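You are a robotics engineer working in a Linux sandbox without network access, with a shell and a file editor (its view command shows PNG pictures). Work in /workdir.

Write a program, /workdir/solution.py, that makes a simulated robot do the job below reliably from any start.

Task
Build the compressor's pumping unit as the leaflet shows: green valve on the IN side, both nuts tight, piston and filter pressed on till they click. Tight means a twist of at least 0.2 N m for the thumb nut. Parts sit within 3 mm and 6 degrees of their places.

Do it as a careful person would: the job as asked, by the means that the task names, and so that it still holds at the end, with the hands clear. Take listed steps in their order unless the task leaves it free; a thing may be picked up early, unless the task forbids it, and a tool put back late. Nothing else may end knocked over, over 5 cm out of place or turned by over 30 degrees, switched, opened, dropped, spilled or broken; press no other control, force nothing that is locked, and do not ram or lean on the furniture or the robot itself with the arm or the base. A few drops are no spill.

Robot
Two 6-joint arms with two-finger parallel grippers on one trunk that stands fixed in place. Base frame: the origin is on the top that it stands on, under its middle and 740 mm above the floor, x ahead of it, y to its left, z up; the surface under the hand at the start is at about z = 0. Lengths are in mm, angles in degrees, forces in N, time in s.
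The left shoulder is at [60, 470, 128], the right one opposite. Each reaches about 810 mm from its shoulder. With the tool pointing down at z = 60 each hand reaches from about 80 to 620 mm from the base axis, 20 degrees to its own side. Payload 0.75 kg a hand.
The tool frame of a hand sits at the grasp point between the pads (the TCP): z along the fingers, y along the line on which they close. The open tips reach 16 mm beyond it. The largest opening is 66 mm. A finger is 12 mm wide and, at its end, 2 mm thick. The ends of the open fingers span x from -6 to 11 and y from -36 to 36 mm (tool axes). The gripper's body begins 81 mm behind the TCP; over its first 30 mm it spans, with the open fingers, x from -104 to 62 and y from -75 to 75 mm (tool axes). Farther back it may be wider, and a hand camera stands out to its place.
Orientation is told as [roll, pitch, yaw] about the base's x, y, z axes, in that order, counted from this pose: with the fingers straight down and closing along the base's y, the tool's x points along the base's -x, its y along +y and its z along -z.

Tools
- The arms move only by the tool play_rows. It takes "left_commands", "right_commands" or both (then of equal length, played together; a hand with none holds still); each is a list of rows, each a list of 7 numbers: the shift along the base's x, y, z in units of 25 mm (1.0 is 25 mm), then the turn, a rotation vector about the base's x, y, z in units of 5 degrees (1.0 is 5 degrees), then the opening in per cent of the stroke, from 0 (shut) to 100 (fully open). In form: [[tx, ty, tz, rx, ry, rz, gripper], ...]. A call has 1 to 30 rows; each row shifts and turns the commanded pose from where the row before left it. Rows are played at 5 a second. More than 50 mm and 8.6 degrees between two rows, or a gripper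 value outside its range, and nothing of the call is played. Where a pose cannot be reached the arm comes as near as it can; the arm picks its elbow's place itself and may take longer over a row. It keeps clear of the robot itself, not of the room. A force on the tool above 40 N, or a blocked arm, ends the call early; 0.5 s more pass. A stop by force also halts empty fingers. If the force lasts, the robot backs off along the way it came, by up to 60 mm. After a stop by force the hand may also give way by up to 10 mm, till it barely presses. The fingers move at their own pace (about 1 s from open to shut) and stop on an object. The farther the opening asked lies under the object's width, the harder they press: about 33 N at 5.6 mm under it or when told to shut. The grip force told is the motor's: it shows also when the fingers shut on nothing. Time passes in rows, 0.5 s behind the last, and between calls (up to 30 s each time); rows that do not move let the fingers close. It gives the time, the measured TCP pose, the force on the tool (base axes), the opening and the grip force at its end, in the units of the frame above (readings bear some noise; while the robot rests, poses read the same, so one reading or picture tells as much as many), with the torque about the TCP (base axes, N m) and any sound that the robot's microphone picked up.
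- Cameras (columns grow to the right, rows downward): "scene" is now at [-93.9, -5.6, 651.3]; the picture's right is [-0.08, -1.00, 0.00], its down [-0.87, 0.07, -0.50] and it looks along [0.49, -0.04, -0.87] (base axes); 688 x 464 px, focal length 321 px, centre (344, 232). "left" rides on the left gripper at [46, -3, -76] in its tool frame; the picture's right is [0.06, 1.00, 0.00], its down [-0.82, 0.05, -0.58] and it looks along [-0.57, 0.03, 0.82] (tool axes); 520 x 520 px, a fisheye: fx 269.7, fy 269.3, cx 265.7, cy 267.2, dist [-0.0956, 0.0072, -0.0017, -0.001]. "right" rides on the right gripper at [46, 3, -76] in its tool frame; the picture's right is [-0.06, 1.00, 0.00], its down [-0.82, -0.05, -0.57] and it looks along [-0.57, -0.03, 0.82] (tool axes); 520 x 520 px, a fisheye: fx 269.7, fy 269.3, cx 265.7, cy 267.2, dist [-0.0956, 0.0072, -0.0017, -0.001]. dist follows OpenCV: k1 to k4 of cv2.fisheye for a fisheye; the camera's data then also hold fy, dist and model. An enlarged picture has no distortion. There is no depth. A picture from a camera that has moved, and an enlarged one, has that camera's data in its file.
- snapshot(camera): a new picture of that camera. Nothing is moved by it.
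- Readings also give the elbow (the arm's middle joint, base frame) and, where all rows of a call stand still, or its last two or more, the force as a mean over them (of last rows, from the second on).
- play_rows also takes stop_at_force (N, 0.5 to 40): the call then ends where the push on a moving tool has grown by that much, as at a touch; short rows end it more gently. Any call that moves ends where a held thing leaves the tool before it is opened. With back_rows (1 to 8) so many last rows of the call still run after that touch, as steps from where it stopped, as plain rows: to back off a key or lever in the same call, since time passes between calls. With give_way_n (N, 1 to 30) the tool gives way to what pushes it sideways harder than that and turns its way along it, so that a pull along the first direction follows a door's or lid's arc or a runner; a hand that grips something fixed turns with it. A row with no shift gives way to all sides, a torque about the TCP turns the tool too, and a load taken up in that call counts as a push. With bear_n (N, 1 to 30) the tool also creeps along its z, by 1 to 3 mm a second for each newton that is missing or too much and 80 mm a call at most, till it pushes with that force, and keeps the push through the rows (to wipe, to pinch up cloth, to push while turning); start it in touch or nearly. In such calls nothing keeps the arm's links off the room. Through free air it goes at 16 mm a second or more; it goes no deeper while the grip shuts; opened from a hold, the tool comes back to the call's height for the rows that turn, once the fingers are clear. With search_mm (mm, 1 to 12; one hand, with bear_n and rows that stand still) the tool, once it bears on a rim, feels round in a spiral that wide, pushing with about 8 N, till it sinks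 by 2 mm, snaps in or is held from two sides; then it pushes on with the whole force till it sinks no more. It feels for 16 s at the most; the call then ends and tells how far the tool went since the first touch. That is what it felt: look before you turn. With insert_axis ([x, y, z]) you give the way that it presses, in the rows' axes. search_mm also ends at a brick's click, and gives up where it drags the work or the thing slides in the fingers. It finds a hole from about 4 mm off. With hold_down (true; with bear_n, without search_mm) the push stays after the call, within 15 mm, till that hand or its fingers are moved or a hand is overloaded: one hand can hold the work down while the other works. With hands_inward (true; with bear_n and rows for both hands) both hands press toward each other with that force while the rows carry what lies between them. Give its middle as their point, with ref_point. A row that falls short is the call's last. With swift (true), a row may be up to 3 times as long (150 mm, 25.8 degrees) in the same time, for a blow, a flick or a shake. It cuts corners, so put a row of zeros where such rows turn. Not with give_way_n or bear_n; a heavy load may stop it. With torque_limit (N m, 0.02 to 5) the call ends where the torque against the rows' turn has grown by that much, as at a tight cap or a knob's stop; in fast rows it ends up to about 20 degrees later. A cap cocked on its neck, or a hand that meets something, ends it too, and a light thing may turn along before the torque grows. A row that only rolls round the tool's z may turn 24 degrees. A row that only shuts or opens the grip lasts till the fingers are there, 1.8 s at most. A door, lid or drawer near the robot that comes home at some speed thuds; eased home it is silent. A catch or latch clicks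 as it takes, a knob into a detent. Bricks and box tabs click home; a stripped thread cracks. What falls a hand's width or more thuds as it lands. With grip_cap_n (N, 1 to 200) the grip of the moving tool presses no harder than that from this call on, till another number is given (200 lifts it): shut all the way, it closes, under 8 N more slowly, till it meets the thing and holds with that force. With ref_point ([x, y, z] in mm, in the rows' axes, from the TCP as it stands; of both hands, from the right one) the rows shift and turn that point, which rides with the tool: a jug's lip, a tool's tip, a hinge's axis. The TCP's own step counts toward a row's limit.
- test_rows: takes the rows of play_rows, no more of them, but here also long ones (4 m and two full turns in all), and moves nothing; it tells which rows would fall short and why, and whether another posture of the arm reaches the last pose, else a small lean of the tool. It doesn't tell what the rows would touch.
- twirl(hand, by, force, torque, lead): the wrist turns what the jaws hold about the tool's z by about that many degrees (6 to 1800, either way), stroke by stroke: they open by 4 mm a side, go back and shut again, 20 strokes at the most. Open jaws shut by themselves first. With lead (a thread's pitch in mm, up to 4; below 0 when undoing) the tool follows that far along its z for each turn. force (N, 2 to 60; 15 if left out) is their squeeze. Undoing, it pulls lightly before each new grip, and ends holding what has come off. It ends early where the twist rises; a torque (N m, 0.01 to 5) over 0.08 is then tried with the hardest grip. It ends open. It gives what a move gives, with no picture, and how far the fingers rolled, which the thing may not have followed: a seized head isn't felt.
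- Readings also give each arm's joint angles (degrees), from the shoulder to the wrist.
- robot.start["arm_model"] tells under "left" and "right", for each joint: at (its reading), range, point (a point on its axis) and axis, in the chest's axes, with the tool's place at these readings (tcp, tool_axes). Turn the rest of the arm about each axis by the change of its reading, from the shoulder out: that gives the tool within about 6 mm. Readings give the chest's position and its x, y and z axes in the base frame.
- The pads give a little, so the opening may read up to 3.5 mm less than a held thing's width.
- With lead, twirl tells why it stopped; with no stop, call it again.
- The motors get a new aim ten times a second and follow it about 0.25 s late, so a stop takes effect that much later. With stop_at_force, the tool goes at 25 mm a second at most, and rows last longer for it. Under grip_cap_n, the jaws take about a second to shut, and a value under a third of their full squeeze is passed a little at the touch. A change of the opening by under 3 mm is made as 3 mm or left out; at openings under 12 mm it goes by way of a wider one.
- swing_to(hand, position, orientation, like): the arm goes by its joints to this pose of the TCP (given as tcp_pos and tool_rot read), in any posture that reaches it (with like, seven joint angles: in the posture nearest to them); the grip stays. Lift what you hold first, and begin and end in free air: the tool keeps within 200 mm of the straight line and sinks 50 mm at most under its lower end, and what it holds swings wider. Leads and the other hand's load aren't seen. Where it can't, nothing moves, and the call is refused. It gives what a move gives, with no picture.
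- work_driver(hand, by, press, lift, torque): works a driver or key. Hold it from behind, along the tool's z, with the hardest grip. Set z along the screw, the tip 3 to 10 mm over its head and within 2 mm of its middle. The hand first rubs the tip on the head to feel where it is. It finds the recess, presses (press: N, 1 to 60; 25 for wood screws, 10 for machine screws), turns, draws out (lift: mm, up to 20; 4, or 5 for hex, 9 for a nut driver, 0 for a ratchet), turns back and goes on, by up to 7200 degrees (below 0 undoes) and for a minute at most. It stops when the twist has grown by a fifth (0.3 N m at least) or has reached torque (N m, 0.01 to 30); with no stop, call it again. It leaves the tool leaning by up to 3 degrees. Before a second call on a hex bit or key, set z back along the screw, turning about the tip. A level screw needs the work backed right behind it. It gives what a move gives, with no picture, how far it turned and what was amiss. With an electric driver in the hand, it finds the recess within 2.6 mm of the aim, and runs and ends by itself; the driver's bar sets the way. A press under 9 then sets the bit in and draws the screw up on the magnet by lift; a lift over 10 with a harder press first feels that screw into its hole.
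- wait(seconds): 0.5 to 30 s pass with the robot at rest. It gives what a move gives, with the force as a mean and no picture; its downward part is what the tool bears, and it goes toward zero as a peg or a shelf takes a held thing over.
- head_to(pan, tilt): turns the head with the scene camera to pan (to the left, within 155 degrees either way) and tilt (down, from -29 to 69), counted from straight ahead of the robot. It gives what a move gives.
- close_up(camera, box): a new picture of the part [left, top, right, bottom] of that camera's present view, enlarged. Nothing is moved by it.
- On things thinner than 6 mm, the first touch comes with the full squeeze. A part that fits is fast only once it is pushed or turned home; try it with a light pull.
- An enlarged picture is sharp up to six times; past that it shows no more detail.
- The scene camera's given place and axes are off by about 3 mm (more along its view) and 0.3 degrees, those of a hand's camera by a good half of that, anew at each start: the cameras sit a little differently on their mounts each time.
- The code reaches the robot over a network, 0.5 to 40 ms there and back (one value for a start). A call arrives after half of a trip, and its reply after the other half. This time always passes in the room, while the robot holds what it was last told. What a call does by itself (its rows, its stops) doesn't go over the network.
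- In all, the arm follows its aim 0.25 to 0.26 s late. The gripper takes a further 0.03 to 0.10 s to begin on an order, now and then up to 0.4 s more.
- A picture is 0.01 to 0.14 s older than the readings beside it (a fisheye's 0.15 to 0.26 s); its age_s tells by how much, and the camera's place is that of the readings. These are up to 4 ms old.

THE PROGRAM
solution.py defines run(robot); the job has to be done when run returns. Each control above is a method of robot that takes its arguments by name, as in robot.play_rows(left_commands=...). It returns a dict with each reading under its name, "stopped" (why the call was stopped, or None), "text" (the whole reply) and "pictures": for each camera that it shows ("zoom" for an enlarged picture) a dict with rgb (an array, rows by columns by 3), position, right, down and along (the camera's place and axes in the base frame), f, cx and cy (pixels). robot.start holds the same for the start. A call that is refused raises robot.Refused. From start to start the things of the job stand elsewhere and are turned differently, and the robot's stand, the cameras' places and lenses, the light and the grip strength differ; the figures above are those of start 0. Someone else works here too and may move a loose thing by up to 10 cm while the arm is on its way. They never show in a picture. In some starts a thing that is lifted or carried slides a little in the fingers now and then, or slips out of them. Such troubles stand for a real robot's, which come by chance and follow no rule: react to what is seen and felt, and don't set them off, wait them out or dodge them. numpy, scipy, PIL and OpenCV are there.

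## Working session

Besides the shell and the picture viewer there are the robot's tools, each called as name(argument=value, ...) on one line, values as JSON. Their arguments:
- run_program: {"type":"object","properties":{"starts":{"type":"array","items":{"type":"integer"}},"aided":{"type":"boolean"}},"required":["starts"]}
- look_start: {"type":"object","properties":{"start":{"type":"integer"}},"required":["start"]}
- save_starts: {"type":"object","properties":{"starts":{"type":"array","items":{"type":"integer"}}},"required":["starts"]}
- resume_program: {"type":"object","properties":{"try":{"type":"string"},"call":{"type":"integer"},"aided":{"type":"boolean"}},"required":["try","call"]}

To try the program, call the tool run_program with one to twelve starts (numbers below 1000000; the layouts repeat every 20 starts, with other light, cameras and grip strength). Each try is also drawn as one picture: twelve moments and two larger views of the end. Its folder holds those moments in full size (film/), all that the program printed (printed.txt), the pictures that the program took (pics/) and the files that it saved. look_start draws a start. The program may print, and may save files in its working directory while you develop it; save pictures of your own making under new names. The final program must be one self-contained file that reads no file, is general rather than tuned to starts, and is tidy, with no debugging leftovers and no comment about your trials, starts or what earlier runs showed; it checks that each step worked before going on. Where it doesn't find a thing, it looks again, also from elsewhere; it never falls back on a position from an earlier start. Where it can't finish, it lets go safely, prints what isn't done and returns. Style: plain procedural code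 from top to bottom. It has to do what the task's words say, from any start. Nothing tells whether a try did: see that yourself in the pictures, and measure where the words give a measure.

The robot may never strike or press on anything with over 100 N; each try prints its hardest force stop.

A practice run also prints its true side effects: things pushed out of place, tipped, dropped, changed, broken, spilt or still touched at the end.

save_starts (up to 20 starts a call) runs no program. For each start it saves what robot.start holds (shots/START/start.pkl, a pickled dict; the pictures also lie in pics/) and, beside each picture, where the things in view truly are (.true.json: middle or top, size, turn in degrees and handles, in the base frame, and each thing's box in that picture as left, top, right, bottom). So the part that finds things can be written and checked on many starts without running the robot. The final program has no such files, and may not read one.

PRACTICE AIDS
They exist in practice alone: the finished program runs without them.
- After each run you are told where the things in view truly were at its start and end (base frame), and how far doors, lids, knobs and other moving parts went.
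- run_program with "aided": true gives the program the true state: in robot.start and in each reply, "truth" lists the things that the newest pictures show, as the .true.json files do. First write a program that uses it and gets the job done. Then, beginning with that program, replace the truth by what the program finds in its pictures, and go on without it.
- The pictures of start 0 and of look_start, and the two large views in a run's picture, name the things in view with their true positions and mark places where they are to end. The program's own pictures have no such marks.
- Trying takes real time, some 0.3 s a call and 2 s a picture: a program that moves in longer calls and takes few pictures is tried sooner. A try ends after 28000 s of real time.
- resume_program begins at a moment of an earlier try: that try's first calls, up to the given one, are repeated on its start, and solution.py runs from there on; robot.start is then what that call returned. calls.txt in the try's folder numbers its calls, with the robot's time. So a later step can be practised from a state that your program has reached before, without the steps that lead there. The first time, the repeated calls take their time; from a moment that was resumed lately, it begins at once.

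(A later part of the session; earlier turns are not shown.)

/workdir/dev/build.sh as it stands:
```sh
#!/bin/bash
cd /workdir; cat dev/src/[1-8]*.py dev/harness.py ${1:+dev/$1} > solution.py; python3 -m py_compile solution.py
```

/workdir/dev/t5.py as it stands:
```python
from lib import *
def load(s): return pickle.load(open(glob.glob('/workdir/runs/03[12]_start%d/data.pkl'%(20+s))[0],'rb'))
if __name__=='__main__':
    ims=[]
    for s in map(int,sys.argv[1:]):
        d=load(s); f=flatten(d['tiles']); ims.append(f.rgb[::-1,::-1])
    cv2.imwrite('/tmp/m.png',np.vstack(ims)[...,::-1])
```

```bash
cd /workdir; cat dev/src/60_planning.py
```

```text
# ---------------------------------------------------------------- planning
# The room is a map of heights. A part is a namespace of kind, pose and place ("bench", "hand", "pump").

PAD = np.array([2.5, 0.0, 11.0])
MARGINS = {1.5: np.inf, 3.0: 4.0, 5.0: 2.0, 8.0: 0.9, 11.0: 0.4}
HOVER, RELEASE, PUMP_SHIFT, IMPOSSIBLE = 45.0, 10.0, 42.0, 1000.0
KNOBS = {"head": (32, 12.0), "crankcase": (81, 10.0)}  # height and width
LOADS = {"finned cylinder": 6.2, "valve plate": 3.0, "head": 3.0}  # N
EASY_TORQUE = 10.3  # N m
KEEP_OUT = [prism(114, 0, 45), prism(102, 0, 68)]  # the robot holds a hand this far off an arm's foot


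def room(w, without=None):
    """The heights of all that stands on the bench, grown by each of the margins."""
    lumps = robot_lumps() + w.easel + [lump + shoulder(hand) * [1, 1, 0] for hand in SIDE for lump in KEEP_OUT]
    for part in w.parts:
        if part is not without and part.place != "hand":
            lumps += lumps_at(part.kind, part.pose)
    heights = np.full(MAP_SIZE, -100, np.float32)
    for lump in sorted(lumps, key=lambda lump: lump[:, 2].max()):
        outline = cv2.convexHull(np.rint(lump[:, 1::-1] - MAP_CORNER[::-1]).astype(np.int32))
        cv2.fillConvexPoly(heights, outline, float(lump[:, 2].max()))
    heights[w.clutter] = np.maximum(heights[w.clutter], 90)
    return {margin: np.maximum(cv2.dilate(heights, disc(margin)) + 1.3 + margin / 8, 0) for margin in MARGINS}


def skin(lump, step=7.0):
    """Points all over a lump with a box's eight corners."""
    corners = lump.reshape(2, 2, 2, 3)
    counts = [int(norm(np.diff(corners, axis=k), axis=-1).max() / step) + 2 for k in range(3)]
    weights = [np.linspace([1, 0], [0, 1], n) for n in counts]
    outside = np.ones(counts, bool)
    outside[1:-1, 1:-1, 1:-1] = False
    return np.einsum("ai,bj,ck,ijkn->abcn", *weights, corners)[outside]


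@cache
def hand_points(opening):
    return np.vstack([skin(lump, 5.0) for lump in finger_lumps(opening)] + [skin(lump, 9.0) for lump in PALM])


def clash(heights, points):
    """How far the deepest of the points lies under the heights."""
    cells = np.clip(np.rint(points[:, :2] - MAP_CORNER).astype(int), 0, np.subtract(MAP_SIZE, 1))
    return (heights[cells[:, 0], cells[:, 1]] - points[:, 2]).max()


def shoulder_torque(hand, T, q, load):
    """What the shoulder bears, in N m, of the arm's weight and a load."""
    elbow = rot([0, q[1], 0])[0] @ [ELBOW_OFFSET, 0, LINK]
    return (7.9 * (elbow + norm(wrist_of(hand, T)[:2])) + (4 + load) * norm((T[:3, 3] - shoulder(hand))[:2])) / 1000


def strain(w, hand, T, load=0.0):
    """A cost that grows as the joints near their ends, and is infinite past them. A load should be held close."""
    q = joints_for(w, hand, T)
    slack = np.array([(JOINT_1_END - 0.7 - q[0]) / 3, (q[2] - 30) / (22 + load), (170 - q[2]) / 10,
                      (110 - abs(q[3])) / 40, (124 - q[4]) / 6, (q[4] - 15) / 15, (171 - abs(q[5])) / 30])
    if slack.min() < 0:
        return np.inf
    overload = max(shoulder_torque(hand, T, q, load) - EASY_TORQUE, 0)
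    return np.maximum(1 - slack, 0) ** 2 @ [1, 2.5 + load, 1, 1, 1, 1, 1] + (q[5] / 300) ** 2 + 6 * overload ** 2


def awkwardness(w, hand, T, rise, opening, heights, load=0.0):
    """The cost of bringing the open hand straight down to a pose. Poses that have met a setback cost more."""
    cost = strain(w, hand, T, load)
    cost = cost if cost == np.inf else max(cost, strain(w, hand, shifted(T, rise * UP), load))
    if cost < np.inf:
        points = apply(T, hand_points(opening))
        cost += next((fine for margin, fine in MARGINS.items() if clash(heights[margin], points) > 0), 0.0)
        cost += sum(1.5 for P in w.setbacks if norm((P - T)[:2, 3]) < 25 and norm((P - T)[:3, :3]) < 0.5)
    return cost


def alike(kind, T):
    """The poses in which a part looks as in this one, with its y axis level."""
    step = 15 if SHAPES[kind].round and abs(T[2, 2]) > 0.9 else 180
    return [T @ screw([0, 0, 0, 0, 0, angle]) for angle in range(0, 360, step)]


def lean_of(T):
    return np.degrees(np.arctan2(-T[2, 0], -T[2, 2]))


def handles(kind, T):
    """Where a part can be pinched: the point in its frame, the width there, the hand's twist and roll, and a cost.

    The first is the one for mounting it; the others only serve to get it out of an awkward place."""
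    form, stands = SHAPES[kind], abs(T[2, 2]) > 0.9
    if not form.round:
        ways = [((along, 0, form.grip), form.width, twist, 0, (along / 15) ** 2 + abs(twist) / 4)
                for along in (0, -15, 15, -30, 30) for twist in (0, -8, 8, -16, 16) if form.width < STROKE]
    elif stands:
        ways = [((0, 0, form.grip), form.width, twist, 0, abs(twist) / 5) for twist in (0, -5, 5)]
    else:
        ways = [((0, 0, form.height * (0.5 + along)), form.width, twist, roll, 6 * abs(along) + abs(twist) / 6 + abs(roll) / 12)
                for along in (0, -0.3, 0.3) for twist in (0, -20, 20) for roll in (0, -15, 15, -30, 30)]
        ways += [((0, 0, form.height / 2), form.height, 90 + twist, 0, 1 + abs(twist) / 6) for twist in (0, -12, 12)]
    if kind in KNOBS:
        ways += [((0, 0, KNOBS[kind][0]), KNOBS[kind][1], twist, 0, 1.5) for twist in range(0, 180, 10)]
    return ways


def grasps(kind, T, rough=True):
    """Ways to take a part, each with the tool's pose, the part's pose in the tool, the opening and a cost."""
    for frame in alike(kind, T):
        heading = np.degrees(np.arctan2(-frame[0, 1], frame[1, 1]))
        for k, (point, width, twist, roll, cost) in enumerate(handles(kind, T)[:None if rough else 1]):
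            for lean in (*range(-55, 60, 5), 58, 61):
                R = rot([0, 0, heading + twist]) @ rot([roll, 0, 0]) @ rot([0, -lean, 0]) @ DOWN
                tool = pose(apply(frame, point), R) @ pose(-PAD)
                for play_room in (18, 10)[:1 + (rough and width < 45)]:
                    opening = min(STROKE, width + play_room)
                    tips = np.vstack([finger_corners(FINGER[0], opening, side) for side in (-1, 1)])
                    raised = shifted(tool, max(0.0, 2.8 - apply(tool, tips)[:, 2].min()) * UP)
                    if raised[2, 3] - tool[2, 3] < 7:
                        yield SimpleNamespace(tool=raised, held=inv(raised) @ frame, opening=opening, width=width,
                                              load=LOADS.get(kind, 0.0), clean=k == 0,
                                              cost=cost + (lean / 35) ** 2 + (18 - play_room) / 5)


def picks_of(w, part, heights):
    """The grasps that a hand can reach, cheapest first."""
    picks = [SimpleNamespace(**{**vars(grasp), "hand": hand, "cost": grasp.cost + cost})
             for grasp in grasps(part.kind, part.pose) for hand in SIDE
             for cost in [awkwardness(w, hand, grasp.tool, HOVER, grasp.opening, heights, grasp.load)] if cost < np.inf]
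    return sorted(picks, key=lambda pick: pick.cost)


def fingers_clear(kind, held, opening):
    """Whether the open hand keeps off the part itself."""
    points = apply(inv(held), hand_points(opening))
    return all((points @ planes[:, :3].T + planes[:, 3]).max(1).min() > 1.2 for planes in SHAPES[kind].solids)


def best_release(w, hand, grasp, goals, rise, heights, screwed=False):
    """The cheapest goal for a part that is held so: cost, goal, and how far the hand can turn clockwise from it."""
    opening = min(STROKE, grasp.width + RELEASE)
    costs = np.array([awkwardness(w, hand, goal @ inv(grasp.held), rise, opening, heights, grasp.load)
                      for goal in goals])
    sweeps = np.zeros(len(goals))
    if screwed:
        means = np.cumsum([np.roll(costs, k) for k in range(21)], axis=0)[4:].T / np.arange(5, 22)
        totals = means + 450 / np.arange(60, 301, 15)
        costs, sweeps = totals.min(1), 60 + 15 * totals.argmin(1)
    best = int(np.argmin(costs))
    return costs[best], goals[best], sweeps[best]


def best_mounting(w, kind, hand, grasp, seat, heights):
    """The like for its seat on the pump, where the hand should lean as little as it can."""
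    lean = abs(lean_of(seat @ inv(grasp.held)))
    if lean > 31 or not grasp.clean:
        return np.inf, None, 0
    cost, goal, sweep = best_release(w, hand, grasp, alike(kind, seat), STUD_TOP + 20 - seat[2, 3], heights,
                                     kind == "nut")
    return cost + (lean / (15 if kind in ("piston", "nut", "filter") else 22)) ** 2, goal, sweep


def mounting_costs(w, kind, seat, heights):
    """What it costs each hand to mount a part that stands free."""
    ways = [grasp for grasp in grasps(kind, resting(kind, 0, 0, 0), rough=False) if grasp.tool[1, 1] > 0.999]
    return {hand: min(best_mounting(w, kind, hand, grasp, seat, heights)[0] + grasp.cost for grasp in ways)
            for hand in SIDE}


def lifted(hand, T, z):
    """The pose at another height. Rather than stretch the arm far, the tool leans outward and is drawn in."""
    reach = np.clip(norm(wrist_of(hand, T)), 565, 592)
    for lean in (15, 0, 0, 0, 0):
        T = pose([*T[:2, 3], z], T[:3, :3])
        wrist = wrist_of(hand, T)
        excess, outward = max(np.hypot(*wrist[:2]) - np.sqrt(reach ** 2 - wrist[2] ** 2), 0), unit(wrist * [1, 1, 0])
        tweak = np.r_[-excess * outward * (not lean), np.cross(outward, UP) * min(excess / 3.5, lean)]
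        q = inverse(hand, tweaked(T, tweak))
        T = forward(hand, [*q[:4], min(q[4], 122), q[5]])
    return T


def pressing_pose(w, part, rise):
    """The hand whose shut fingertips best bear on the top of a part, and its pose there."""
    heights, ways = room(w, part), []
    for yaw in range(0, 360, 15):
        for lean in range(-30, 31, 5):
            T = tool_pose([0, 0, 0], yaw, lean)
            tips = apply(T, finger_corners(FINGER[0], 0, 1)[::2])
            lowest = np.average(tips, axis=0, weights=np.exp(tips[:, 2].min() - tips[:, 2]))
            T = shifted(T, apply(part.pose, [0, 0, SHAPES[part.kind].height]) - lowest)
            ways += [(awkwardness(w, hand, T, rise, 0, heights) + (lean / 15) ** 2 + (hand != part.plan.hand), hand, T)
                     for hand in SIDE]
    way = first_allowed(w, ways)
    if way is None:
        raise Setback("no hand can press on the " + part.kind)
    return way


def robot_allows(w, hand, T):
    """Asks the robot whether the arm keeps clear of its own body on the way down to a pose."""
    make_way_for(w, hand)
    start, goal = read_pose(w, hand), reading_for(w, hand, T)
    high = [lifted(hand, P, 200) for P in (start, goal)]
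    descent = [shifted(goal, rise * UP) for rise in (HOVER + 5, HOVER / 2, 0)]
    rows = rows_of(w, hand, [start, high[0], *route(hand, *high)[2::4], high[1], *descent])
    short = call(w, "test_rows", **{hand + "_commands": rows}).get(hand + " hand would fall short", "")
    return all(int(row) <= len(rows) - len(descent) for row in re.findall(r"\d+", short.split("(")[0]))


def first_allowed(w, ways):
    """The hand and pose of the cheapest of these ways that the robot allows, or None."""
    return next(((hand, T) for cost, hand, T in sorted(ways, key=lambda way: way[0])[:8]
                 if cost < np.inf and robot_allows(w, hand, T)), None)


def fetching_cost(w, kind, T, mounting):
    """Roughly what it costs to take an upright part from this pose on to the pump."""
    yaws = (-60, 0, 60) if SHAPES[kind].round else np.degrees(np.arctan2(T[1, 0], T[0, 0])) + np.array([0, 180])
    return min(mounting[hand] + strain(w, hand, tool_pose(T[:3, 3] + 60 * UP, yaw, lean), LOADS.get(kind, 0.0))
               + (lean / 25) ** 2 for hand in SIDE for yaw in yaws for lean in (0, -25, 25)[:1 if SHAPES[kind].round else 3])


def resting_places(w, part, mounting, heights):
    """Clear places for a part on the bench, cheapest first: the cost of going on from there, and its poses."""
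    kind, form, places = part.kind, SHAPES[part.kind], []
    clearance = cv2.distanceTransform((heights[1.5] == 0).astype(np.uint8), cv2.DIST_L2, 3)
    for x, y in np.mgrid[134:421:36, -360:361:36].reshape(2, -1).T:
        for heading in [0] if form.round else range(0, 180, 30):
            T = resting(kind, x, y, heading)
            spine = apply(T, np.outer([-0.5, 0, 0.5], [form.length - 0.8 * form.width, 0, 0]) * (not form.round))
            free = clearance[tuple(np.rint(spine[:, :2] - MAP_CORNER).astype(int).T)].min() - form.width / 2
            if free > 22:
                cost = 2.5 + (40 / free) ** 2 + norm([x, y] - part.pose[:2, 3]) / 300
                places.append((cost + fetching_cost(w, kind, T, mounting), alike(kind, T)))
    places.sort(key=lambda place: place[0])
    if part.pose[2, 2] < 0.9:
        for cost, upright in places[:40:4]:
            for heading in range(0, 360, 30):
                lying = resting(kind, *upright[0][:2, 3], heading, 90)
                places.append((cost + 8 + raising_cost(w, kind, lying, heading, heights), [lying]))
    return sorted((place for place in places if place[0] < np.inf), key=lambda place: place[0])


def raising_cost(w, kind, lying, heading, heights):
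    """The cost of standing a lying part up where it lies."""
    upright, costs = resting(kind, *middle_of(kind, lying)[:2], heading), [np.inf]
    for grasp in grasps(kind, lying, rough=False):
        for goal in (upright, upright @ screw([0, 0, 0, 0, 0, 180])) if abs(abs(lean_of(grasp.tool)) - 45) < 1 else ():
            after = goal @ inv(grasp.held)
            if abs(lean_of(after)) < 56 and grasp.tool[:3, 1] @ after[:3, 1] > 0.9:
                costs += [sum(awkwardness(w, hand, T, HOVER, grasp.opening, heights) for T in (grasp.tool, after))
                          for hand in SIDE]
    return min(costs)


def best_resting(w, hand, grasp, places, heights, bound=np.inf):
    """The cheapest of the places on the bench for a part that is held so, and the part's pose there."""
    best = bound, None
    for place_cost, goals in places:
        tool = goals[0] @ inv(grasp.held)
        place_cost += (lean_of(tool) / 50) ** 2
        if abs(lean_of(tool)) < 62 and abs(tool[2, 1]) < 0.55 and place_cost < best[0]:
            cost, goal, _ = best_release(w, hand, grasp, goals, HOVER, heights)
            best = min(best, (place_cost + cost, goal), key=lambda way: way[0])
    return best


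def plan_move(w, part, seat=None):
    """The best next move for a part: onto its seat, or to a better place on the bench. None if there is none.

    Without a seat, the part is only taken well away from the pump."""
    kind, heights, mount = part.kind, room(w, part), seat is not None
    mounting = mounting_costs(w, kind, seat, heights) if mount else dict.fromkeys(SIDE, 0.0)
    places, picks, onwards = resting_places(w, part, mounting, heights), picks_of(w, part, heights), {}
    places = [place for place in places if mount or norm((place[1][0] - w.crankcase.pose)[:2, 3]) > 190]

    def onward(pick):
        if not fingers_clear(kind, pick.held, pick.opening):
            return np.inf, None, 0, False
        cost, goal, sweep = best_mounting(w, kind, pick.hand, pick, seat, heights) if mount else (np.inf, None, 0)
        other_cost, place = best_resting(w, pick.hand, pick, places, heights, cost)
        return (cost, goal, sweep, True) if place is None else (other_cost, place, 0, False)

    for _ in range(80):
        best, best_total = None, np.inf
        for pick in picks:
            if pick.cost + min(mounting.values()) - 1 + (not pick.clean) * 3.5 < best_total:
                key = (pick.hand, pick.opening, *np.round(pick.held[:3], 2).ravel())
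                onwards[key] = onwards.get(key) or onward(pick)
                cost, pick.goal, pick.sweep, pick.final = onwards[key]
                pick.total = pick.cost + cost
                if pick.total < best_total:
                    best, best_total = pick, pick.total
        if best is None or robot_allows(w, best.hand, best.tool):
            return best
        for pick in picks:
            apart = norm((pick.tool - best.tool)[:3, :3]) + (pick.hand != best.hand)
            pick.cost += np.inf if apart < 0.05 else 1.5 * (apart < 0.4)
    return None


def in_the_way(w, shift):
    """The loose parts that the crankcase would come too near if it were shifted so."""
    frame = inv(shifted(w.crankcase.pose, shift) @ pose([0, 10, 0]))
    return [part for part in w.parts if part.place == "bench"
            and (abs(apply(frame, np.vstack(lumps_at(part.kind, part.pose)))[:, :2]) < [80, 67]).all(1).any()]


def hindrance(w, shift):
    """The cost of the whole job with the pump shifted so. A step that no hand can do costs IMPOSSIBLE."""
    mock, cleared, total = SimpleNamespace(**vars(w)), in_the_way(w, shift) if shift.any() else [], 0.0
    mock.parts = [SimpleNamespace(kind=part.kind, place=part.place, pose=shifted(part.pose, shift * (part.place == "pump")))
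                  for part in others(w, *cleared)]
    for step in w.steps:
        seat, fetching = shifted(seat_of(w, step), shift), 12.0
        loose = [(min([pick.cost for pick in picks_of(w, part, room(mock, part))], default=IMPOSSIBLE), part)
                 for part in mock.parts if part.kind == step.kind and part.place == "bench"]
        if loose:
            fetching, part = min(loose, key=lambda way: way[0])
            mock.parts = others(mock, part)
        total += fetching + min(*mounting_costs(w, step.kind, seat, room(mock)).values(), IMPOSSIBLE)
        mock.parts.append(SimpleNamespace(kind=step.kind, place="pump", pose=seat))
    return total


def plan_shift(w):
    """A small shift of the pump that makes the job possible where it is not: the grasp on its rod and the shift."""
    best, least = None, hindrance(w, np.zeros(3))
    picks = picks_of(w, w.crankcase, room(w)) if least >= IMPOSSIBLE else []
    for angle in range(-90, 270, 30) if picks else []:
        shift = (w.pump_home + rot([0, 0, angle]) @ [PUMP_SHIFT, 0, 0] - w.crankcase.pose[:3, 3]) * [1, 1, 0]
        pick = next((pick for pick in picks if strain(w, pick.hand, shifted(pick.tool, shift)) < np.inf), None)
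        total = hindrance(w, shift) + IMPOSSIBLE / 2 if pick else np.inf
        log('  shift', shift, round(total, 1), [p.kind for p in in_the_way(w, shift)])  #D
        if total < least:
            best, least = (pick, shift), total
    return best
```

```bash
cd /workdir; cat dev/src/70_handling.py
```

```text
# ---------------------------------------------------------------- moving about


def must(reply):
    if reply["stopped"]:
        raise Setback(reply["stopped"])
    return reply


def travel(w, hand, goal, load=None):
    """Lifts the hand, carries it over all that stands in the way, and lowers it onto the goal."""
    heights, start = room(w)[11.0], true_pose(w, hand)
    points = hand_points(round(w.now[hand + "_opening"]))
    if load:
        form = SHAPES[load.kind]
        bounds = box(*np.outer([form.length, form.width], [-0.5, 0.5]), (0, form.height))
        points = np.vstack([points, apply(load.held, skin(bounds))])
    for z in np.arange(max(start[2, 3], goal[2, 3]), 420, 15):
        first, last = lifted(hand, start, z), lifted(hand, goal, z)
        if all(clash(heights, apply(T, points)) < -20 for T in [first, *route(hand, first, last, 15)]):
            break
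    for _ in range(3):
        now = true_pose(w, hand)[2, 3]
        if now < z - 8:
            must(move(w, hand, *(lifted(hand, start, h) for h in np.arange(z + 5, now + 10, -22)[::-1]), step=35))
    must(move(w, hand, last, step=40))
    must(move(w, hand, *(lifted(hand, goal, h) for h in np.arange(goal[2, 3] + 18, z, 18)[::-1]), goal, rest=2))


def park(w, *hands):
    for hand in hands:
        if norm(miss_of(w, hand, park_pose(hand))) > 30:
            travel(w, hand, park_pose(hand))


def make_way_for(w, hand):
    park(w, *(other for other in SIDE if other != hand))


def miss_of(w, hand, goal):
    return true_pose(w, hand)[:3, 3] - goal[:3, 3]


def settle(w, hand, goal, within):
    """Comes down to a pose in free air. The joints stick at small steps, so each try starts from above."""
    must(move(w, hand, shifted(goal, 9 * UP), step=10))
    trail = [miss_of(w, hand, goal)]  #D
    for tries in range(6):
        must(move(w, hand, shifted(goal, 8 * UP), goal, step=5))
        miss, goal = miss_of(w, hand, goal), pose(goal[:3, 3], true_pose(w, hand)[:3, :3])
        trail.append(miss)  #D
        if norm(miss * [1, 1, 0.5]) < within * (1 + tries / 8):
            break
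    log('  settle', *trail)  #D
    if norm(miss) > 5:
        raise Setback("the hand cannot get to its place")


def sink(w, hand, depth):
    """Goes straight down by so much, or till something holds the tool up."""
    stage, owed = 9.0, 0.0
    trail = []  #D
    while depth > 0.7 and owed < 9:
        before, stage = true_pose(w, hand)[2, 3], min(stage, depth + 2)
        must(nudge(w, hand, -stage * UP, step=5))
        gain = before - true_pose(w, hand)[2, 3]
        depth, owed = depth - gain, stage - gain + owed * (gain < 2.5)
        trail.append('%.0f>%.1f' % (stage, gain))  #D
        stage = 5.0 if owed > 3 else 16.0
    log('  sink', *trail, 'left %.1f' % depth, w.now[hand + '_ft_force'])  #D


# ---------------------------------------------------------------- looking for the parts


def solids_of(parts):
    return [planes for part in parts for planes in placed_solids(SHAPES[part.kind].solids, part.pose)]


def others(w, *skipped):
    return [part for part in w.parts if all(part is not other for other in skipped)]


def move_pump(w, motion):
    for part in w.parts:
        if part.place == "pump":
            part.pose = motion @ part.pose


def read_labels(w, paints, eye):
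    """Finds the green IN and the red OUT label, which tell the crankcase's front and its inlet's side."""
    patch = np.mgrid[24:47, -46:-37, 7:8].reshape(3, -1).T

    def share(colour, T, side):
        cells = np.rint(cast(eye, apply(T, patch * [side, 1, 1])) - MAP_CORNER).astype(int)
        return paints[colour][tuple(np.clip(cells, 0, np.subtract(MAP_SIZE, 1)).T)].mean()

    score, T, side = max(((share("green", T, side) + share("red", T, -side), T, side)
                          for T in alike("crankcase", w.crankcase.pose) for side in (-1, 1)), key=lambda way: way[0])
    log('  labels', round(score, 2), side)  #D
    if score > 0.5:
        w.crankcase.pose, w.inlet_side = T, side


def find_pump(w, views, paints):
    """Finds the crankcase, and carries along what is mounted on it."""
    found = max(guesses(views, paints, "crankcase", 0.35), key=lambda guess: guess.merit, default=None)
    if found is None:
        return False
    if w.crankcase is None:
        w.crankcase, w.pump_home, found.place = found, found.pose[:3, 3].copy(), "pump"
        w.parts.append(found)
    T = max(alike("crankcase", found.pose), key=lambda T: T[:3, 0] @ w.crankcase.pose[:3, 0])
    move_pump(w, T @ inv(w.crankcase.pose))
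    return True


def missing_kinds(w):
    kinds = [step.kind for step in w.steps]
    for part in others(w, w.crankcase):
        kinds.remove(part.kind)
    return kinds


def take_stock(w, views):
    """Adds what these views of the bench show to the known parts. Returns the colours that are left over."""
    eye, paints = views[0].pose[:3, 3], colours(flatten(views))
    if views[0].hand:
        blank(paints, eye, [apply(views[0].tool, lump) for lump in finger_lumps(views[0].opening)], 4)
    else:
        w.easel = easel_lumps(paints)
    blank(paints, eye, robot_lumps() + w.easel, 2)
    w.pump_seen = w.pump_seen or find_pump(w, views, paints)
    if w.pump_seen and not w.inlet_side:
        read_labels(w, paints, eye)
    blank(paints, eye, [lump for part in w.parts for lump in lumps_at(part.kind, part.pose)], 3)
    w.parts += identify(views, paints, missing_kinds(w), w.refuted)
    return paints


def look_down_on(w, x, y):
    """Brings a hand's camera over a spot. Returns a wide and an enlarged view, or nothing where no hand reaches."""
    heights = room(w)
    ways = [(awkwardness(w, hand, T, 0, STROKE, heights) + (lean / 30) ** 2, hand, T) for hand in SIDE
            for yaw in range(0, 360, 30) for lean in (-20, 0, 20) for T in [tool_pose([x, y, 230], yaw, lean)]]
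    hand, T = first_allowed(w, ways) or (None, None)
    if hand is None:
        return []
    w.opening[hand] = STROKE
    travel(w, hand, T)
    return [sight(w, hand), close_up(w, hand, box((x - 90, x + 90), (y - 90, y + 90), [0]))]


def survey(w, tiles):
    """Finds the pump and every loose part anew: with the head's camera, and what is hidden from it with the hands'."""
    w.parts, w.pump_seen = [part for part in w.parts if part.place == "pump"], False
    paints, eye = take_stock(w, tiles), tiles[0].pose[:3, 3]
    middle = w.crankcase.pose[:2, 3] if w.crankcase else np.array([250.0, 0.0])
    behind = unit(middle - eye[:2])
    spots = [middle + 110 * behind + [0, aside] for aside in (0, 70, -70)] + sorted(
        np.mgrid[130:401:135, -450:451:180].reshape(2, -1).T, key=lambda spot: norm(spot - middle))
    for spot in spots:
        if missing_kinds(w) or not (w.pump_seen and w.inlet_side):
            log('  look for', missing_kinds(w), spot)  #D
            views = look_down_on(w, *spot)
            if views:
                take_stock(w, views)
    blank(paints, eye, robot_lumps() + [lump for part in w.parts for lump in lumps_at(part.kind, part.pose)], 30)
    w.clutter = np.zeros(MAP_SIZE, bool)
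    for blob in blobs(list(paints.values()), 400):
        w.clutter[tuple(blob.T)] = True
    log('survey', *['%s%s%s' % (p.kind[:3], p.pose[:2, 3].round().astype(int), 'L' * int(p.pose[2, 2] < .9)) for p in w.parts if p.place == 'bench' or p is w.crankcase], 'missing', missing_kinds(w))  #D


def locate(w, hand, part):
    """Measures a part on the bench with the hand's camera. Returns the motion of its pose."""
    view = close_up(w, hand, np.vstack(lumps_at(part.kind, part.pose)), 16)
    T, share = edge_fit([view], part.kind, part.pose, solids_of(others(w, part)))
    keep(view, visible_edges(view, [(SHAPES[part.kind], T)])); log('  locate', part.kind, (T - part.pose)[:3, 3], round(share, 2))  #D
    if share < 0.6:
        w.refuted.append((part.kind, part.pose))
        raise Setback("the %s is not where it was" % part.kind)
    return T @ inv(part.pose)


def check_hold(w, hand, part):
    """Measures how the part sits in the fingers."""
    view = close_up(w, hand, np.vstack(lumps_at(part.kind, true_pose(w, hand) @ part.held)), 20)
    share, found = refit(view, part.kind, view.tool @ part.held, view.tool @ pose(PAD),
                         [2, 0.5, 2, 0.7, 4, 1.5 * (not SHAPES[part.kind].round)])
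    if share < 0.5 or not holds(w, part):
        raise Setback("the %s is not held as it should be" % part.kind)
    part.held, part.pose = inv(view.tool) @ found, found


def pump_blockers(w, tool):
    """The solids that may hide the crankcase: the other parts, and the load of a hand in this pose."""
    return [planes for part in others(w, w.crankcase) for planes in placed_solids(
        SHAPES[part.kind].solids, tool @ part.held if part.place == "hand" else part.pose)]


def locate_pump(w, hand):
    """Measures the pump with the hand's camera; where the load is in the way, from beside it."""
    start, frame = true_pose(w, hand), w.crankcase.pose @ pose([0, 0, 110])

    def worth(step):
        view = wide_view(w, hand)
        view.pose, view.tool, view.opening = shifted(view.pose, step), shifted(start, step), w.now[hand + "_opening"]
        edges = visible_edges(view, [(SHAPES["crankcase"], w.crankcase.pose)], pump_blockers(w, view.tool))
        tops = np.sum(norm(edges[:, :3] - frame[:3, 3], axis=1) < 75)
        return min(tops, 70) - norm(step) / 3 - 10 * strain(w, hand, view.tool)

    step = max([np.zeros(3)] + [rot([0, 0, angle]) @ [55, 0, 0] for angle in range(0, 360, 45)], key=worth)
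    if step.any():
        must(move(w, hand, shifted(start, step + 3 * UP), step=20, rest=2))
    view = close_up(w, hand, apply(w.crankcase.pose, box((-55, 55), (-35, 35), (DECK, STUD_TOP))))
    share, found = refit(view, "crankcase", w.crankcase.pose, frame, [1.8, 1.8, 0.5, 0, 0, 0.8],
                         pump_blockers(w, view.tool))
    if share < 0.53:
        raise Setback("the pump is not where it was")
    move_pump(w, found @ inv(w.crankcase.pose))
    if step.any():
        must(move(w, hand, start, step=20))


def seat_of(w, step):
    return w.crankcase.pose @ pose([step.x * w.inlet_side, 0, step.z])


def gap_under(w, hand, step, most=0.0):
    """How far over its seat a hand's camera sees a part on the pump, looking up to so high. None if it doesn't."""
    form, seat, fits = SHAPES[step.kind], seat_of(w, step), []
    corners = [lump + z * UP for lump in lumps_at(step.kind, seat) for z in (0, most)]
    view = close_up(w, hand, np.vstack(corners), 12)
    for z in np.arange(0, most + 3, 6):
        edges = visible_edges(view, [(form, shifted(seat, z * UP))], solids_of(others(w, step.part)))
        motion, share = fit_edges(view, edges, seat, [1.2, 1.2, 2.5, 0, 0, 0.5 * (not form.round)])
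        fits.append((share, z + motion[2, 3]))
        keep(view, edges, motion); log('  seated', z, (motion @ seat - seat)[:3, 3], round(share, 2), len(edges))  #D
    share, gap = max(fits)
    return gap if share > 0.55 else None


# ---------------------------------------------------------------- handling the parts


def holds(w, part):
    return w.now[part.plan.hand + "_opening"] > part.plan.width - 5


def grip(w, part):
    plan = part.plan
    set_opening(w, plan.hand, plan.width - 9)
    if not holds(w, part) or w.now[plan.hand + "_opening"] > plan.width + (2 if plan.clean else 9):
        raise Setback("the fingers have missed the " + part.kind)


def let_go(w, part):
    """Stops bearing down, and opens the fingers."""
    nudge(w, part.plan.hand, 0.5 * UP)
    must(set_opening(w, part.plan.hand, max(part.plan.width + RELEASE, w.now[part.plan.hand + "_opening"] + 6)))


def take(w, part, plan):
    """Measures a part on the bench from above and grips it. Returns the pose that the tool was to have."""
    hand, part.plan = plan.hand, plan
    make_way_for(w, hand)
    w.opening[hand] = plan.opening
    travel(w, hand, shifted(plan.tool, HOVER * UP))
    sight(w, hand)
    motion = locate(w, hand, part)
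    part.pose, grasp = motion @ part.pose, motion @ plan.tool
    settle(w, hand, grasp, 1.6)
    grip(w, part)
    log('  gripped', w.now[hand + '_opening'], w.now[hand + '_grip_force'], miss_of(w, hand, grasp))  #D
    return grasp


def pick_up(w, part, plan):
    grasp = take(w, part, plan)
    slip = inv(true_pose(w, plan.hand)) @ grasp
    part.held = pose(slip[:3, 3] * [1, 0, 1], rot(rotvec(slip[:3, :3]) * [0, 1, 0])) @ plan.held
    part.place, part.home = "hand", part.pose
    must(move(w, plan.hand, shifted(grasp, HOVER * UP), step=10, rest=2))


def draw_in(w, part):
    """Where a load is too far out for the shoulder, the elbow lifts it and the wrist curls it inward."""
    hand, q = part.plan.hand, read_joints(w, part.plan.hand)
    if shoulder_torque(hand, read_pose(w, hand), q, part.plan.load) > EASY_TORQUE + 1:
        T = forward(hand, q - [0, 0, 10, 0, 0, 0])
        wrist = shoulder(hand) + wrist_of(hand, T)
        curl = screw(np.r_[wrist, min(45, 122 - q[4]) * unit(np.cross(UP, wrist_of(hand, T)))]) @ pose(-wrist)
        must(play(w, hand, rows_of(w, hand, [read_pose(w, hand), T, *route(hand, T, curl @ T)])))


def set_down(w, part, place):
    """Lowers the held part till it stands on the bench, and lets go."""
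    hand = part.plan.hand
    travel(w, hand, shifted(place @ inv(part.held), HOVER * UP), part)
    with suppress(Setback):
        check_hold(w, hand, part)
    goal = place @ inv(part.held)
    if strain(w, hand, goal) < np.inf:
        must(move(w, hand, shifted(goal, 30 * UP), step=10))
    sink(w, hand, (true_pose(w, hand) @ part.held - place)[2, 3] + 1)
    part.pose, part.place = shifted(place, (true_pose(w, hand) @ part.held - place)[:3, 3] * [1, 1, 0]), "bench"
    let_go(w, part)
    must(nudge(w, hand, (HOVER + 5) * UP, step=10))


def shift_pump(w, pick, shift):
    """Draws the crankcase over the bench by its rod."""
    grasp = take(w, w.crankcase, pick)
    must(move(w, pick.hand, shifted(grasp, shift + UP), step=4, rest=2))
    let_go(w, w.crankcase)
    must(nudge(w, pick.hand, 100 * UP, step=10))
    move_pump(w, pose(shift))


def over_seat(step):
    """How far over its seat a part passes clear of the studs."""
    return (STUD_TOP + 20 - step.z) * UP


def put_on(w, part, step):
    """Brings the held part down onto its seat, and keeps hold of it. Where it catches, the next try aims aside."""
    hand, seat, aside = part.plan.hand, inv(w.crankcase.pose) @ part.plan.goal, np.zeros(3)
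    travel(w, hand, shifted(part.plan.goal @ inv(part.held), over_seat(step)), part)
    for _ in range(4):
        sight(w, hand)
        locate_pump(w, hand)
        check_hold(w, hand, part)
        goal = shifted(w.crankcase.pose @ seat @ inv(part.held), aside)
        settle(w, hand, shifted(goal, (step.entry - step.z + 4) * UP), 1.0)
        sink(w, hand, miss_of(w, hand, goal)[2] - max(step.rest - 2, 0))
        off = (true_pose(w, hand) @ part.held)[:3, 3] - seat_of(w, step)[:3, 3]
        log('  foot at', off)  #D
        if off[2] < step.rest + (1.5 if step.kind == "nut" else 3) and norm(off[:2]) < (2.5 if step.kind == "nut" else 4):
            part.pose, part.place, step.part = shifted(w.crankcase.pose @ seat, step.rest * UP), "pump", part
            return
        aside = -1.2 * unit(rot([0, 0, 35]) @ off * [1, 1, 0])
        must(move(w, hand, shifted(goal, over_seat(step)), step=10, rest=2))
    raise Setback("the %s does not go on" % part.kind)


def take_hold_again(w, step):
    """Grips a part that was left on the pump, and sets it as far down as it goes by itself."""
    part, hand = step.part, step.part.plan.hand
    make_way_for(w, hand)
    w.opening[hand] = min(STROKE, part.plan.width + RELEASE)
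    travel(w, hand, shifted(part.pose @ inv(part.plan.held), over_seat(step)))
    sight(w, hand)
    locate_pump(w, hand)
    gap = gap_under(w, hand, step, step.entry - step.z)
    if gap is None:
        w.parts, step.part = others(w, part), None
        raise Setback("the %s is not on the pump" % step.kind)
    part.pose[2, 3] = seat_of(w, step)[2, 3] + gap
    settle(w, hand, part.pose @ inv(part.plan.held), 1.2)
    grip(w, part)
    sink(w, hand, gap - step.rest)
    part.pose[2, 3] -= max(gap - step.rest, 0)


def withdraw(w, step):
    """Lets go of a part on the pump and lifts the hand off it."""
    let_go(w, step.part)
    must(nudge(w, step.part.plan.hand, over_seat(step) + 5 * UP, step=15, rest=2))


def press_home(w, step):
    """Presses on a part's top with shut fingertips, harder and harder till it clicks. Returns the hand that did."""
    rise = STUD_TOP + 10 - step.z
    hand, touch = pressing_pose(w, step.part, rise)
    above, touch = shifted(touch, rise * UP), inv(w.crankcase.pose) @ touch
    w.opening[hand] = STROKE
    travel(w, hand, above)
    sight(w, hand)
    locate_pump(w, hand)
    touch = w.crankcase.pose @ touch
    set_opening(w, hand, 0)
    settle(w, hand, shifted(touch, 4 * UP), 1.2)
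    sink(w, hand, 6)
    for force in (18, 22, 26, 30):
        if not w.clicks:
            stand_still(w, hand, 6, bear_n=force, insert_axis=[0, 0, -1])
            log('  press', hand, force, miss_of(w, hand, touch), w.now[hand + '_ft_force'], 'lean %.0f' % lean_of(touch))  #D
    must(move(w, hand, shifted(touch, 25 * UP), above, step=15))
    set_opening(w, hand, STROKE)
    if not w.clicks:
        raise Setback("the %s has not clicked" % step.kind)
    return hand


def swing(w, hand, T, axis, first, last, pace=22.0, **options):
    """Takes the tool round an upright axis, from one angle past the pose T to another, sinking as the thread does."""
    radius = norm((T[:3, 3] - WRIST_TO_TCP * T[:3, 2] - axis)[:2])
    count = int(np.ceil(abs(last - first) / min(pace, 570 / radius)))
    goals = [pose(axis) @ screw([0, 0, PITCH * angle / 360, 0, 0, angle]) @ pose(-axis) @ T
             for angle in np.linspace(first, last, count + 1)[1:]]
    return move(w, hand, *goals, swift=True, **options)


def stroke(w, nut, angles, pace, limit):
    """Turns the held nut clockwise by way of these angles, up to a torque. Returns the hardest twist that it felt."""
    hand, twist = nut.plan.hand, 0.0
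    start = true_pose(w, hand)
    for first, last in zip(angles, angles[1:]):
        reply = swing(w, hand, start, nut.pose[:3, 3], -first, -last, pace, rest=0, torque_limit=limit)
        if "torque" in (reply["stopped"] or ""):
            return limit
        twist = max(twist, must(reply)[hand + "_ft_torque"][2] - WRIST_FRICTION)
    return twist


def new_grip(w, step):
    """Lets go of the nut, turns the hand back above it, finds it anew and grips it."""
    nut, hand = step.part, step.part.plan.hand
    angle = (20 - rotvec((true_pose(w, hand) @ nut.plan.held @ inv(nut.pose))[:3, :3])[2]) % 360 - 20
    nut.pose[2, 3] = max(nut.pose[2, 3] - PITCH * angle / 360, seat_of(w, step)[2, 3])
    let_go(w, nut)
    must(nudge(w, hand, 22 * UP, step=10))
    must(swing(w, hand, shifted(nut.pose @ inv(nut.plan.held), 20 * UP), nut.pose[:3, 3], -max(angle, 5), 0, rest=3))
    motion = locate(w, hand, nut)
    move_pump(w, pose(motion[:3, 3] * [1, 1, 0]))
    nut.pose[2, 3] += motion[2, 3] / 2
    settle(w, hand, shifted(nut.pose @ inv(nut.plan.held), -2 * UP), 1.4)
    grip(w, nut)


def screw_down(w, step):
    """Runs the held nut down its stud, then wrings it slowly: the weaker the fingers' hold, the more often."""
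    nut, twists = step.part, []
    for _ in range(18 + int(360 * NUT_TRAVEL / PITCH / nut.plan.sweep)):
        if twists:
            twist = stroke(w, nut, range(0, 37, 6), 0.5, 2 * TIGHT)
        else:
            twist = stroke(w, nut, [0, nut.plan.sweep], 22.0, SEATED)
        twists = twists + [twist] if twist >= SEATED else []
        log('  twist %.2f' % twist, 'z %.1f' % nut.pose[2, 3], (inv(true_pose(w, nut.plan.hand)) @ nut.pose)[:3, 3], w.now[nut.plan.hand + '_opening'], w.now[nut.plan.hand + '_grip_force'], truth_of(w, nut))  #D
        if len(twists) > 3 and max(twists) >= TIGHT and np.median(twists[1:]) + 0.02 * len(twists) >= 1.6 * TIGHT:
            return
        new_grip(w, step)
    raise Setback("the nut does not get tight")
```

```bash
cd /workdir; cat dev/src/80_job.py dev/harness.py; cat dev/t9.py; cat dev/brief.sh
```

```text
# ---------------------------------------------------------------- the job

# The leaflet's steps: the part, its seat toward the IN side and its height, the height at which it first
# meets the pump, and how far over its seat it rests before it is pressed or screwed home.
LEAFLET = [("piston", 0, 72, ROD_TOP, 1), ("liner", 0, 62, 100, 0), ("finned cylinder", 0, DECK, STUD_TOP, 0),
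           ("valve plate", 0, 112, STUD_TOP, 0), ("green valve", POCKET_X, 116, 122, 0),
           ("red valve", -POCKET_X, 116, 122, 0), ("head", 0, 122, STUD_TOP, 0),
           ("spacer", STUD_X, 146, STUD_TOP, 0), ("spacer", -STUD_X, 146, STUD_TOP, 0),
           ("nut", STUD_X, 154, STUD_TOP, NUT_TRAVEL), ("nut", -STUD_X, 154, STUD_TOP, NUT_TRAVEL),
           ("filter", 0, 146, 158, 1)]
CLICKING = ("piston", "filter")


def fetch(w, step):
    """Picks up a part for the step, by way of better places on the bench where needed."""
    for _ in range(6):
        plans = [(plan, part) for part in w.parts if part.kind == step.kind and part.place == "bench"
                 for plan in [plan_move(w, part, seat_of(w, step))] if plan]
        if not plans:
            raise Setback("there is no %s that a hand can get at" % step.kind)
        plan, part = min(plans, key=lambda way: way[0].total)
        log(step.kind, plan.hand, 'leans %.0f/%.0f' % (lean_of(plan.tool), lean_of(plan.goal @ inv(plan.held))), 'cost %.1f/%.1f' % (plan.cost, plan.total), plan.final or plan.goal[:3, 3], plan.sweep or '', '' if plan.clean else 'rough', 't', w.now['clock'], 'call', _N[0])  #D
        pick_up(w, part, plan)
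        if plan.final:
            return part
        set_down(w, part, plan.goal)
    raise Setback("the %s cannot be brought to the pump" % step.kind)


def prepare(w, step):
    """Gets to know the bench. Where the pump stands in its own way, clears its path and shifts it a little."""
    if w.grain is None:
        survey(w, calibrate(w))
    if not w.inlet_side:
        raise Setback("the crankcase and its labels are not found")
    checkpoint(w, 'cal')  #D
    pick, shift = plan_shift(w) or (None, None)
    if pick:
        for part in in_the_way(w, shift):
            plan = plan_move(w, part)
            log('clear', part.kind, plan and (plan.hand, plan.goal[:3, 3], plan.clean, lean_of(plan.tool)))  #D
            if plan:
                pick_up(w, part, plan)
                set_down(w, part, plan.goal)
        log('shift', shift, pick.hand, lean_of(pick.tool), 'call', _N[0])  #D
        shift_pump(w, pick, shift)
        park(w, *SIDE)
        survey(w, bench_tiles(w))
        checkpoint(w, 'shifted')  #D


def mount(w, step):
    """Puts a part on the pump, makes it fast, and checks that it sits."""
    if step.part:
        take_hold_again(w, step)
    else:
        part = fetch(w, step)
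        w.clicks = 0
        put_on(w, part, step)
    if step.kind == "nut":
        screw_down(w, step)
    withdraw(w, step)
    hand = press_home(w, step) if step.kind in CLICKING and not w.clicks else step.part.plan.hand
    gap = gap_under(w, hand, step)
    if gap is None or gap > (6.5 if step.kind in CLICKING else 2.5):
        raise Setback("the %s does not sit on its place" % step.kind)
    step.part.pose[2, 3] = seat_of(w, step)[2, 3]
    checkpoint(w, str(w.steps.index(step)))  #D


def clear_hands(w, step):
    """Puts down what a hand still holds, and parks both. A part that was lost over its seat may be on it."""
    for part in [part for part in w.parts if part.place == "hand"]:
        over_pump = norm((true_pose(w, part.plan.hand) @ part.held - seat_of(w, step))[:2, 3]) < 8
        if holds(w, part):
            if not over_pump:
                draw_in(w, part)
            heights = room(w)
            places = resting_places(w, part, dict.fromkeys(SIDE, 0.0), heights)
            place = best_resting(w, part.plan.hand, part.plan, places, heights)[1]
            set_down(w, part, part.home if place is None else place)
        elif over_pump and part.plan.final:
            part.pose, part.place, step.part = part.plan.goal, "pump", part
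        else:
            w.parts = others(w, part)
    for hand in SIDE:
        if norm(miss_of(w, hand, park_pose(hand))) > 30:
            set_opening(w, hand, max(w.opening[hand], w.now[hand + "_opening"] + 10))
    park(w, *SIDE)


def persist(w, action, step):
    """Works at an action till it is done. After each setback, everything is looked at anew."""
    for attempt in range(8):
        try:
            if attempt:
                clear_hands(w, step)
                survey(w, bench_tiles(w))
            action(w, step)
            return True
        except Setback as trouble:
            print("Trouble with the %s: %s" % (step.kind, str(trouble)[:80]))
            w.setbacks += [true_pose(w, hand) for hand in SIDE]
    return False


def run(robot):
    w = new_world(robot)
    w.steps = [SimpleNamespace(kind=kind, x=x, z=z, entry=entry, rest=rest, part=None)
               for kind, x, z, entry, rest in LEAFLET]
    undone = list(w.steps)
    if persist(w, prepare, undone[0]):
        while undone and persist(w, mount, undone[0]):
            undone.pop(0)
    persist(w, clear_hands, (undone or w.steps)[0])
    if undone:
        print("Not done:", ", ".join(step.kind for step in undone))
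import pickle,os,time,traceback
np.set_printoptions(precision=1,suppress=True,linewidth=200)
_K=[0]; _W=[None]; _LOG=[]
def _out(text):
    if not _LOG: _LOG.append(open('log.txt','w'))
    _LOG[0].write(text); _LOG[0].flush()
def log(*a): _out(' '.join(str(x) for x in a).replace('np.float64','').replace('np.float32','')+'\n')
_print=print
def print(*a): _print(*a); log('##',*a)
def keep(view,edges,motion=np.eye(4)):
    im=np.ascontiguousarray((255*(view.rgb/255.)**.65).astype(np.uint8))
    if len(edges):
        for p in project(view,apply(motion,edges[:,:3])): cv2.circle(im,(int(p[0]*16),int(p[1]*16)),14,(255,0,255),-1,cv2.LINE_AA,4)
    cv2.putText(im,str(_K[0]),(5,25),0,.9,(255,255,255),2)
    cv2.imwrite('fit%03d.jpg'%_K[0],im[...,::-1]); _out('[%d]'%_K[0]); _K[0]+=1
_call=call; _N=[0]
def call(w,name,**a):
    _N[0]+=1; _W[0]=w
    r=_call(w,name,**a)
    extra={k:v for k,v in r.items() if v and k not in _STD and 'stops so far' not in k and 'joints allow' not in k and 'mean force' not in k} if name!='test_rows' else {}
    if extra: log("  >>",_N[0],name,"; ".join(str(v)[:110] if k in ("stopped","heard") else k[:40]+":"+str(v)[:110] for k,v in extra.items() if not k.startswith("stopped in")))
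    return r
_STD={'text','clock','chest position','chest axes','head pan, tilt','pictures','arm_model','truth'}|{h+k for h in SIDE for k in ('_tcp_pos','_tool_rot','_ft_force','_ft_torque','_opening','_grip_force','_joint angles','_elbow',"_mean force","_mean torque")}
def checkpoint(w,tag):
    r=w.robot; w.robot=None; now=w.now; w.now={k:v for k,v in now.items() if k!='pictures'}
    for ss in w.sightings.values():
        for s in ss: s.view.rgb=None; s.view.__dict__.pop('smooth',None); s.view.__dict__.pop('level',None)
    for v in w.wide.values():
        if v.rgb is None: v.rgb=np.zeros((520,520,3),np.uint8)
    g=w.grain
    if tag!='cal': w.grain=None
    pickle.dump((w,_N[0]),open('cp_%s.pkl'%tag,'wb')); w.robot=r; w.now=now; w.grain=g
    log('== checkpoint',tag,'call',_N[0],'t',now['clock'])
def restore(robot,path):
    w,n=pickle.load(open(path,'rb')); w.robot=robot; _N[0]=n; w.__dict__.setdefault('setbacks',[])
    if w.grain is None: w.grain=pickle.load(open(glob.glob('/workdir/runs/*_start%s/cp_cal.pkl'%path.split('_start')[1].split('/')[0])[-1],'rb'))[0].grain
    if 'left_tcp_pos' in robot.start: w.now=robot.start
    return w
import glob

def truth_of(w,part):
    return [(int(x['yaw']),x['foot_top_z'][0]) for x in w.now.get('truth',[]) if part.kind in x['name'] and norm(np.array(x['centre'])-part.pose[:3,3])<20] or ''


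def work(w,undone,fresh=False):
    while undone and persist(w, mount, undone[0]): undone.pop(0)
    persist(w, clear_hands, (undone or w.steps)[0])
    if undone: print("Not done:", ", ".join(step.kind for step in undone))
from t5 import *
import time
exec(open('truthw.py').read())
L=pickle.load(open('layouts.pkl','rb'))
KINDS=['crankcase','piston','liner','finned cylinder','valve plate','green valve','red valve','head','spacer','spacer','nut','nut','filter']
for s in map(int,sys.argv[1:]):
    d=load(s); w=d['w']; parts_from_truth(w,L[s],s); t0=time.time(); V=d['tiles']; f=flatten(V); c=colours(f)
    e=easel_lumps(c); K=int(os.environ.get('K',-1))
    if K>=0:
        V=[d['views'][K]]; f=flatten(V); c=colours(f); blank(c,f.eye,[apply(V[0].tool,l) for l in finger_lumps(66)]+lumps_at('crankcase',w.crankcase.pose),4)
    blank(c,f.eye,robot_lumps()+e,2)
    found=identify(V,c,KINDS); o=[]
    for p in w.parts:
        m=[q for q in found if q.kind==p.kind]; q=min(m,key=lambda q:norm(middle_of(q.kind,q.pose)-middle_of(p.kind,p.pose))) if m else None
        dd=norm(middle_of(q.kind,q.pose)-middle_of(p.kind,p.pose)) if q else 999
        if dd>20:
            if K<0 or norm(p.pose[:2,3]-f.eye[:2])<230 and p.kind!='crankcase' and f.seen[tuple((p.pose[:2,3]-MAP_CORNER).astype(int))] and not hidden(middle_of(p.kind,p.pose)[None],f.eye,[hull(apply(V[0].tool,l)) for l in finger_lumps(66)]+placed_solids(SHAPES['crankcase'].solids,w.crankcase.pose),3)[0]: o.append(p.kind[:3]+':MISS%d'%norm(p.pose[:2,3]-f.eye[:2]))
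            continue
        q.used=1
        a=angle_between(q.pose[:3,2],p.pose[:3,2]) if SHAPES[p.kind].round else 90-abs(90-angle_between(q.pose[:3,0],p.pose[:3,0]))
        o.append('%s%d,%d'%(p.kind[:2],q.score*100,q.share*100)+('/%.0fmm'%dd if dd>4.9 else '')+('/%.0fd'%a if a>4 else ''))
    o+=['FALSE:%s%d,%d'%(q.kind,q.score*100,q.share*100)+str(q.pose[:2,3].round()) for q in found if not hasattr(q,'used')]
    o=[x for x in o if K>=0 or 'MISS' in x or 'FALSE' in x or '/' in x and 'd' in x[-1]]
    print(s,*o,'E',(e[0][:2,:2]-w.furniture[0][:2,:2]).round().astype(int).ravel() if e else None,'%.0fs'%(time.time()-t0),flush=True)
#!/bin/bash
# usage: brief.sh RUN [start]  -> one-line-per-event digest
for d in /workdir/runs/$1_start${2:-*}; do echo "--- $(basename $d): misses $(grep -c 'foot at' $d/log.txt) twists $(grep twist $d/log.txt | awk '$2>0.11{printf "%s ",$2}')"; grep -E "^##|>> " $d/log.txt | grep -v -E "torque grew|snap|Trouble" | cut -c1-150 | head -8; done
```

```bash
cd /workdir/dev; cat t5.py | head -30; cat lib.py; ./build.sh; (timeout 550 python3 t9.py 20 21 22 23 24 25 26 27 28 29 > /tmp/a.txt 2>&1 &) ; timeout 550 python3 t9.py 30 31 32 33 34 35 36 37 38 39 > /tmp/b.txt 2>&1; sleep 10; cat /tmp/a.txt /tmp/b.txt
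```

```text
from lib import *
def load(s): return pickle.load(open(glob.glob('/workdir/runs/03[12]_start%d/data.pkl'%(20+s))[0],'rb'))
if __name__=='__main__':
    ims=[]
    for s in map(int,sys.argv[1:]):
        d=load(s); f=flatten(d['tiles']); ims.append(f.rgb[::-1,::-1])
    cv2.imwrite('/tmp/m.png',np.vstack(ims)[...,::-1])
import glob as _g
for _f in sorted(_g.glob('/workdir/dev/src/[1-8]*.py')): exec(compile(open(_f).read(),_f,'exec'))
import pickle,glob,sys,json,os
from util import montage,loadpic
np.set_printoptions(precision=2,suppress=True,linewidth=170)
def draw(view,edges,T=np.eye(4),col=(255,0,255),im=None,gamma=0.65):
    if im is None: im=np.ascontiguousarray((255*(view.rgb/255.)**gamma).astype(np.uint8))
    for p in project(view,apply(T,edges[:,:3])): cv2.circle(im,(int(p[0]*16),int(p[1]*16)),14,col,-1,cv2.LINE_AA,4)
    return im
Traceback (most recent call last):
  File "/workdir/dev/t9.py", line 7, in <module>
    d=load(s); w=d['w']; parts_from_truth(w,L[s],s); t0=time.time(); V=d['tiles']; f=flatten(V); c=colours(f)
  File "/workdir/dev/t5.py", line 2, in load
    def load(s): return pickle.load(open(glob.glob('/workdir/runs/03[12]_start%d/data.pkl'%(20+s))[0],'rb'))
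                                         ~~~~~~~~~~~~~~~~~~~~~~~~~~~~~~~~~~~~~~~~~~~~~~~~~~~~~~~~~^^^
IndexError: list index out of range
Traceback (most recent call last):
  File "/workdir/dev/t9.py", line 7, in <module>
    d=load(s); w=d['w']; parts_from_truth(w,L[s],s); t0=time.time(); V=d['tiles']; f=flatten(V); c=colours(f)
  File "/workdir/dev/t5.py", line 2, in load
    def load(s): return pickle.load(open(glob.glob('/workdir/runs/03[12]_start%d/data.pkl'%(20+s))[0],'rb'))
                                         ~~~~~~~~~~~~~~~~~~~~~~~~~~~~~~~~~~~~~~~~~~~~~~~~~~~~~~~~~^^^
IndexError: list index out of range
```

```bash
cd /workdir/dev; (timeout 550 python3 t9.py 0 1 2 3 4 5 6 7 8 9 > /tmp/a.txt 2>&1 &) ; timeout 550 python3 t9.py 10 11 12 13 14 15 16 17 18 19 > /tmp/b.txt 2>&1; sleep 10; cat /tmp/a.txt /tmp/b.txt
```

```text
0 E [  3 -10   3   2] 20s
1 spa:MISS484 E [  2 -10   0   2] 17s
2 E [ -1 -10   0   2] 15s
3 E [-1 -8 -3  4] 17s
4 E [-4 -7 -5  5] 18s
5 E [  2 -12  -4   0] 17s
6 E [ -1 -13   1  -1] 18s
7 E [  3 -13  -2  -1] 15s
8 E [ 3 -9 -1  3] 18s
9 E [ -2 -10   3   2] 14s
10 E [-13  10  37  21] 21s
11 E [ 2 -9  3  3] 18s
12 E [  0 -10   2   2] 15s
13 E [  1 -11   5   1] 17s
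14 E [  2 -11   1   1] 15s
15 E [-1 -7 -1  5] 15s
16 E [38 22  9 33] 14s
17 E [ 0 -8 -5  4] 16s
18 E [ 14 -86 -21 -77] 19s
19 E [-2 -4 -1  8] 15s
```

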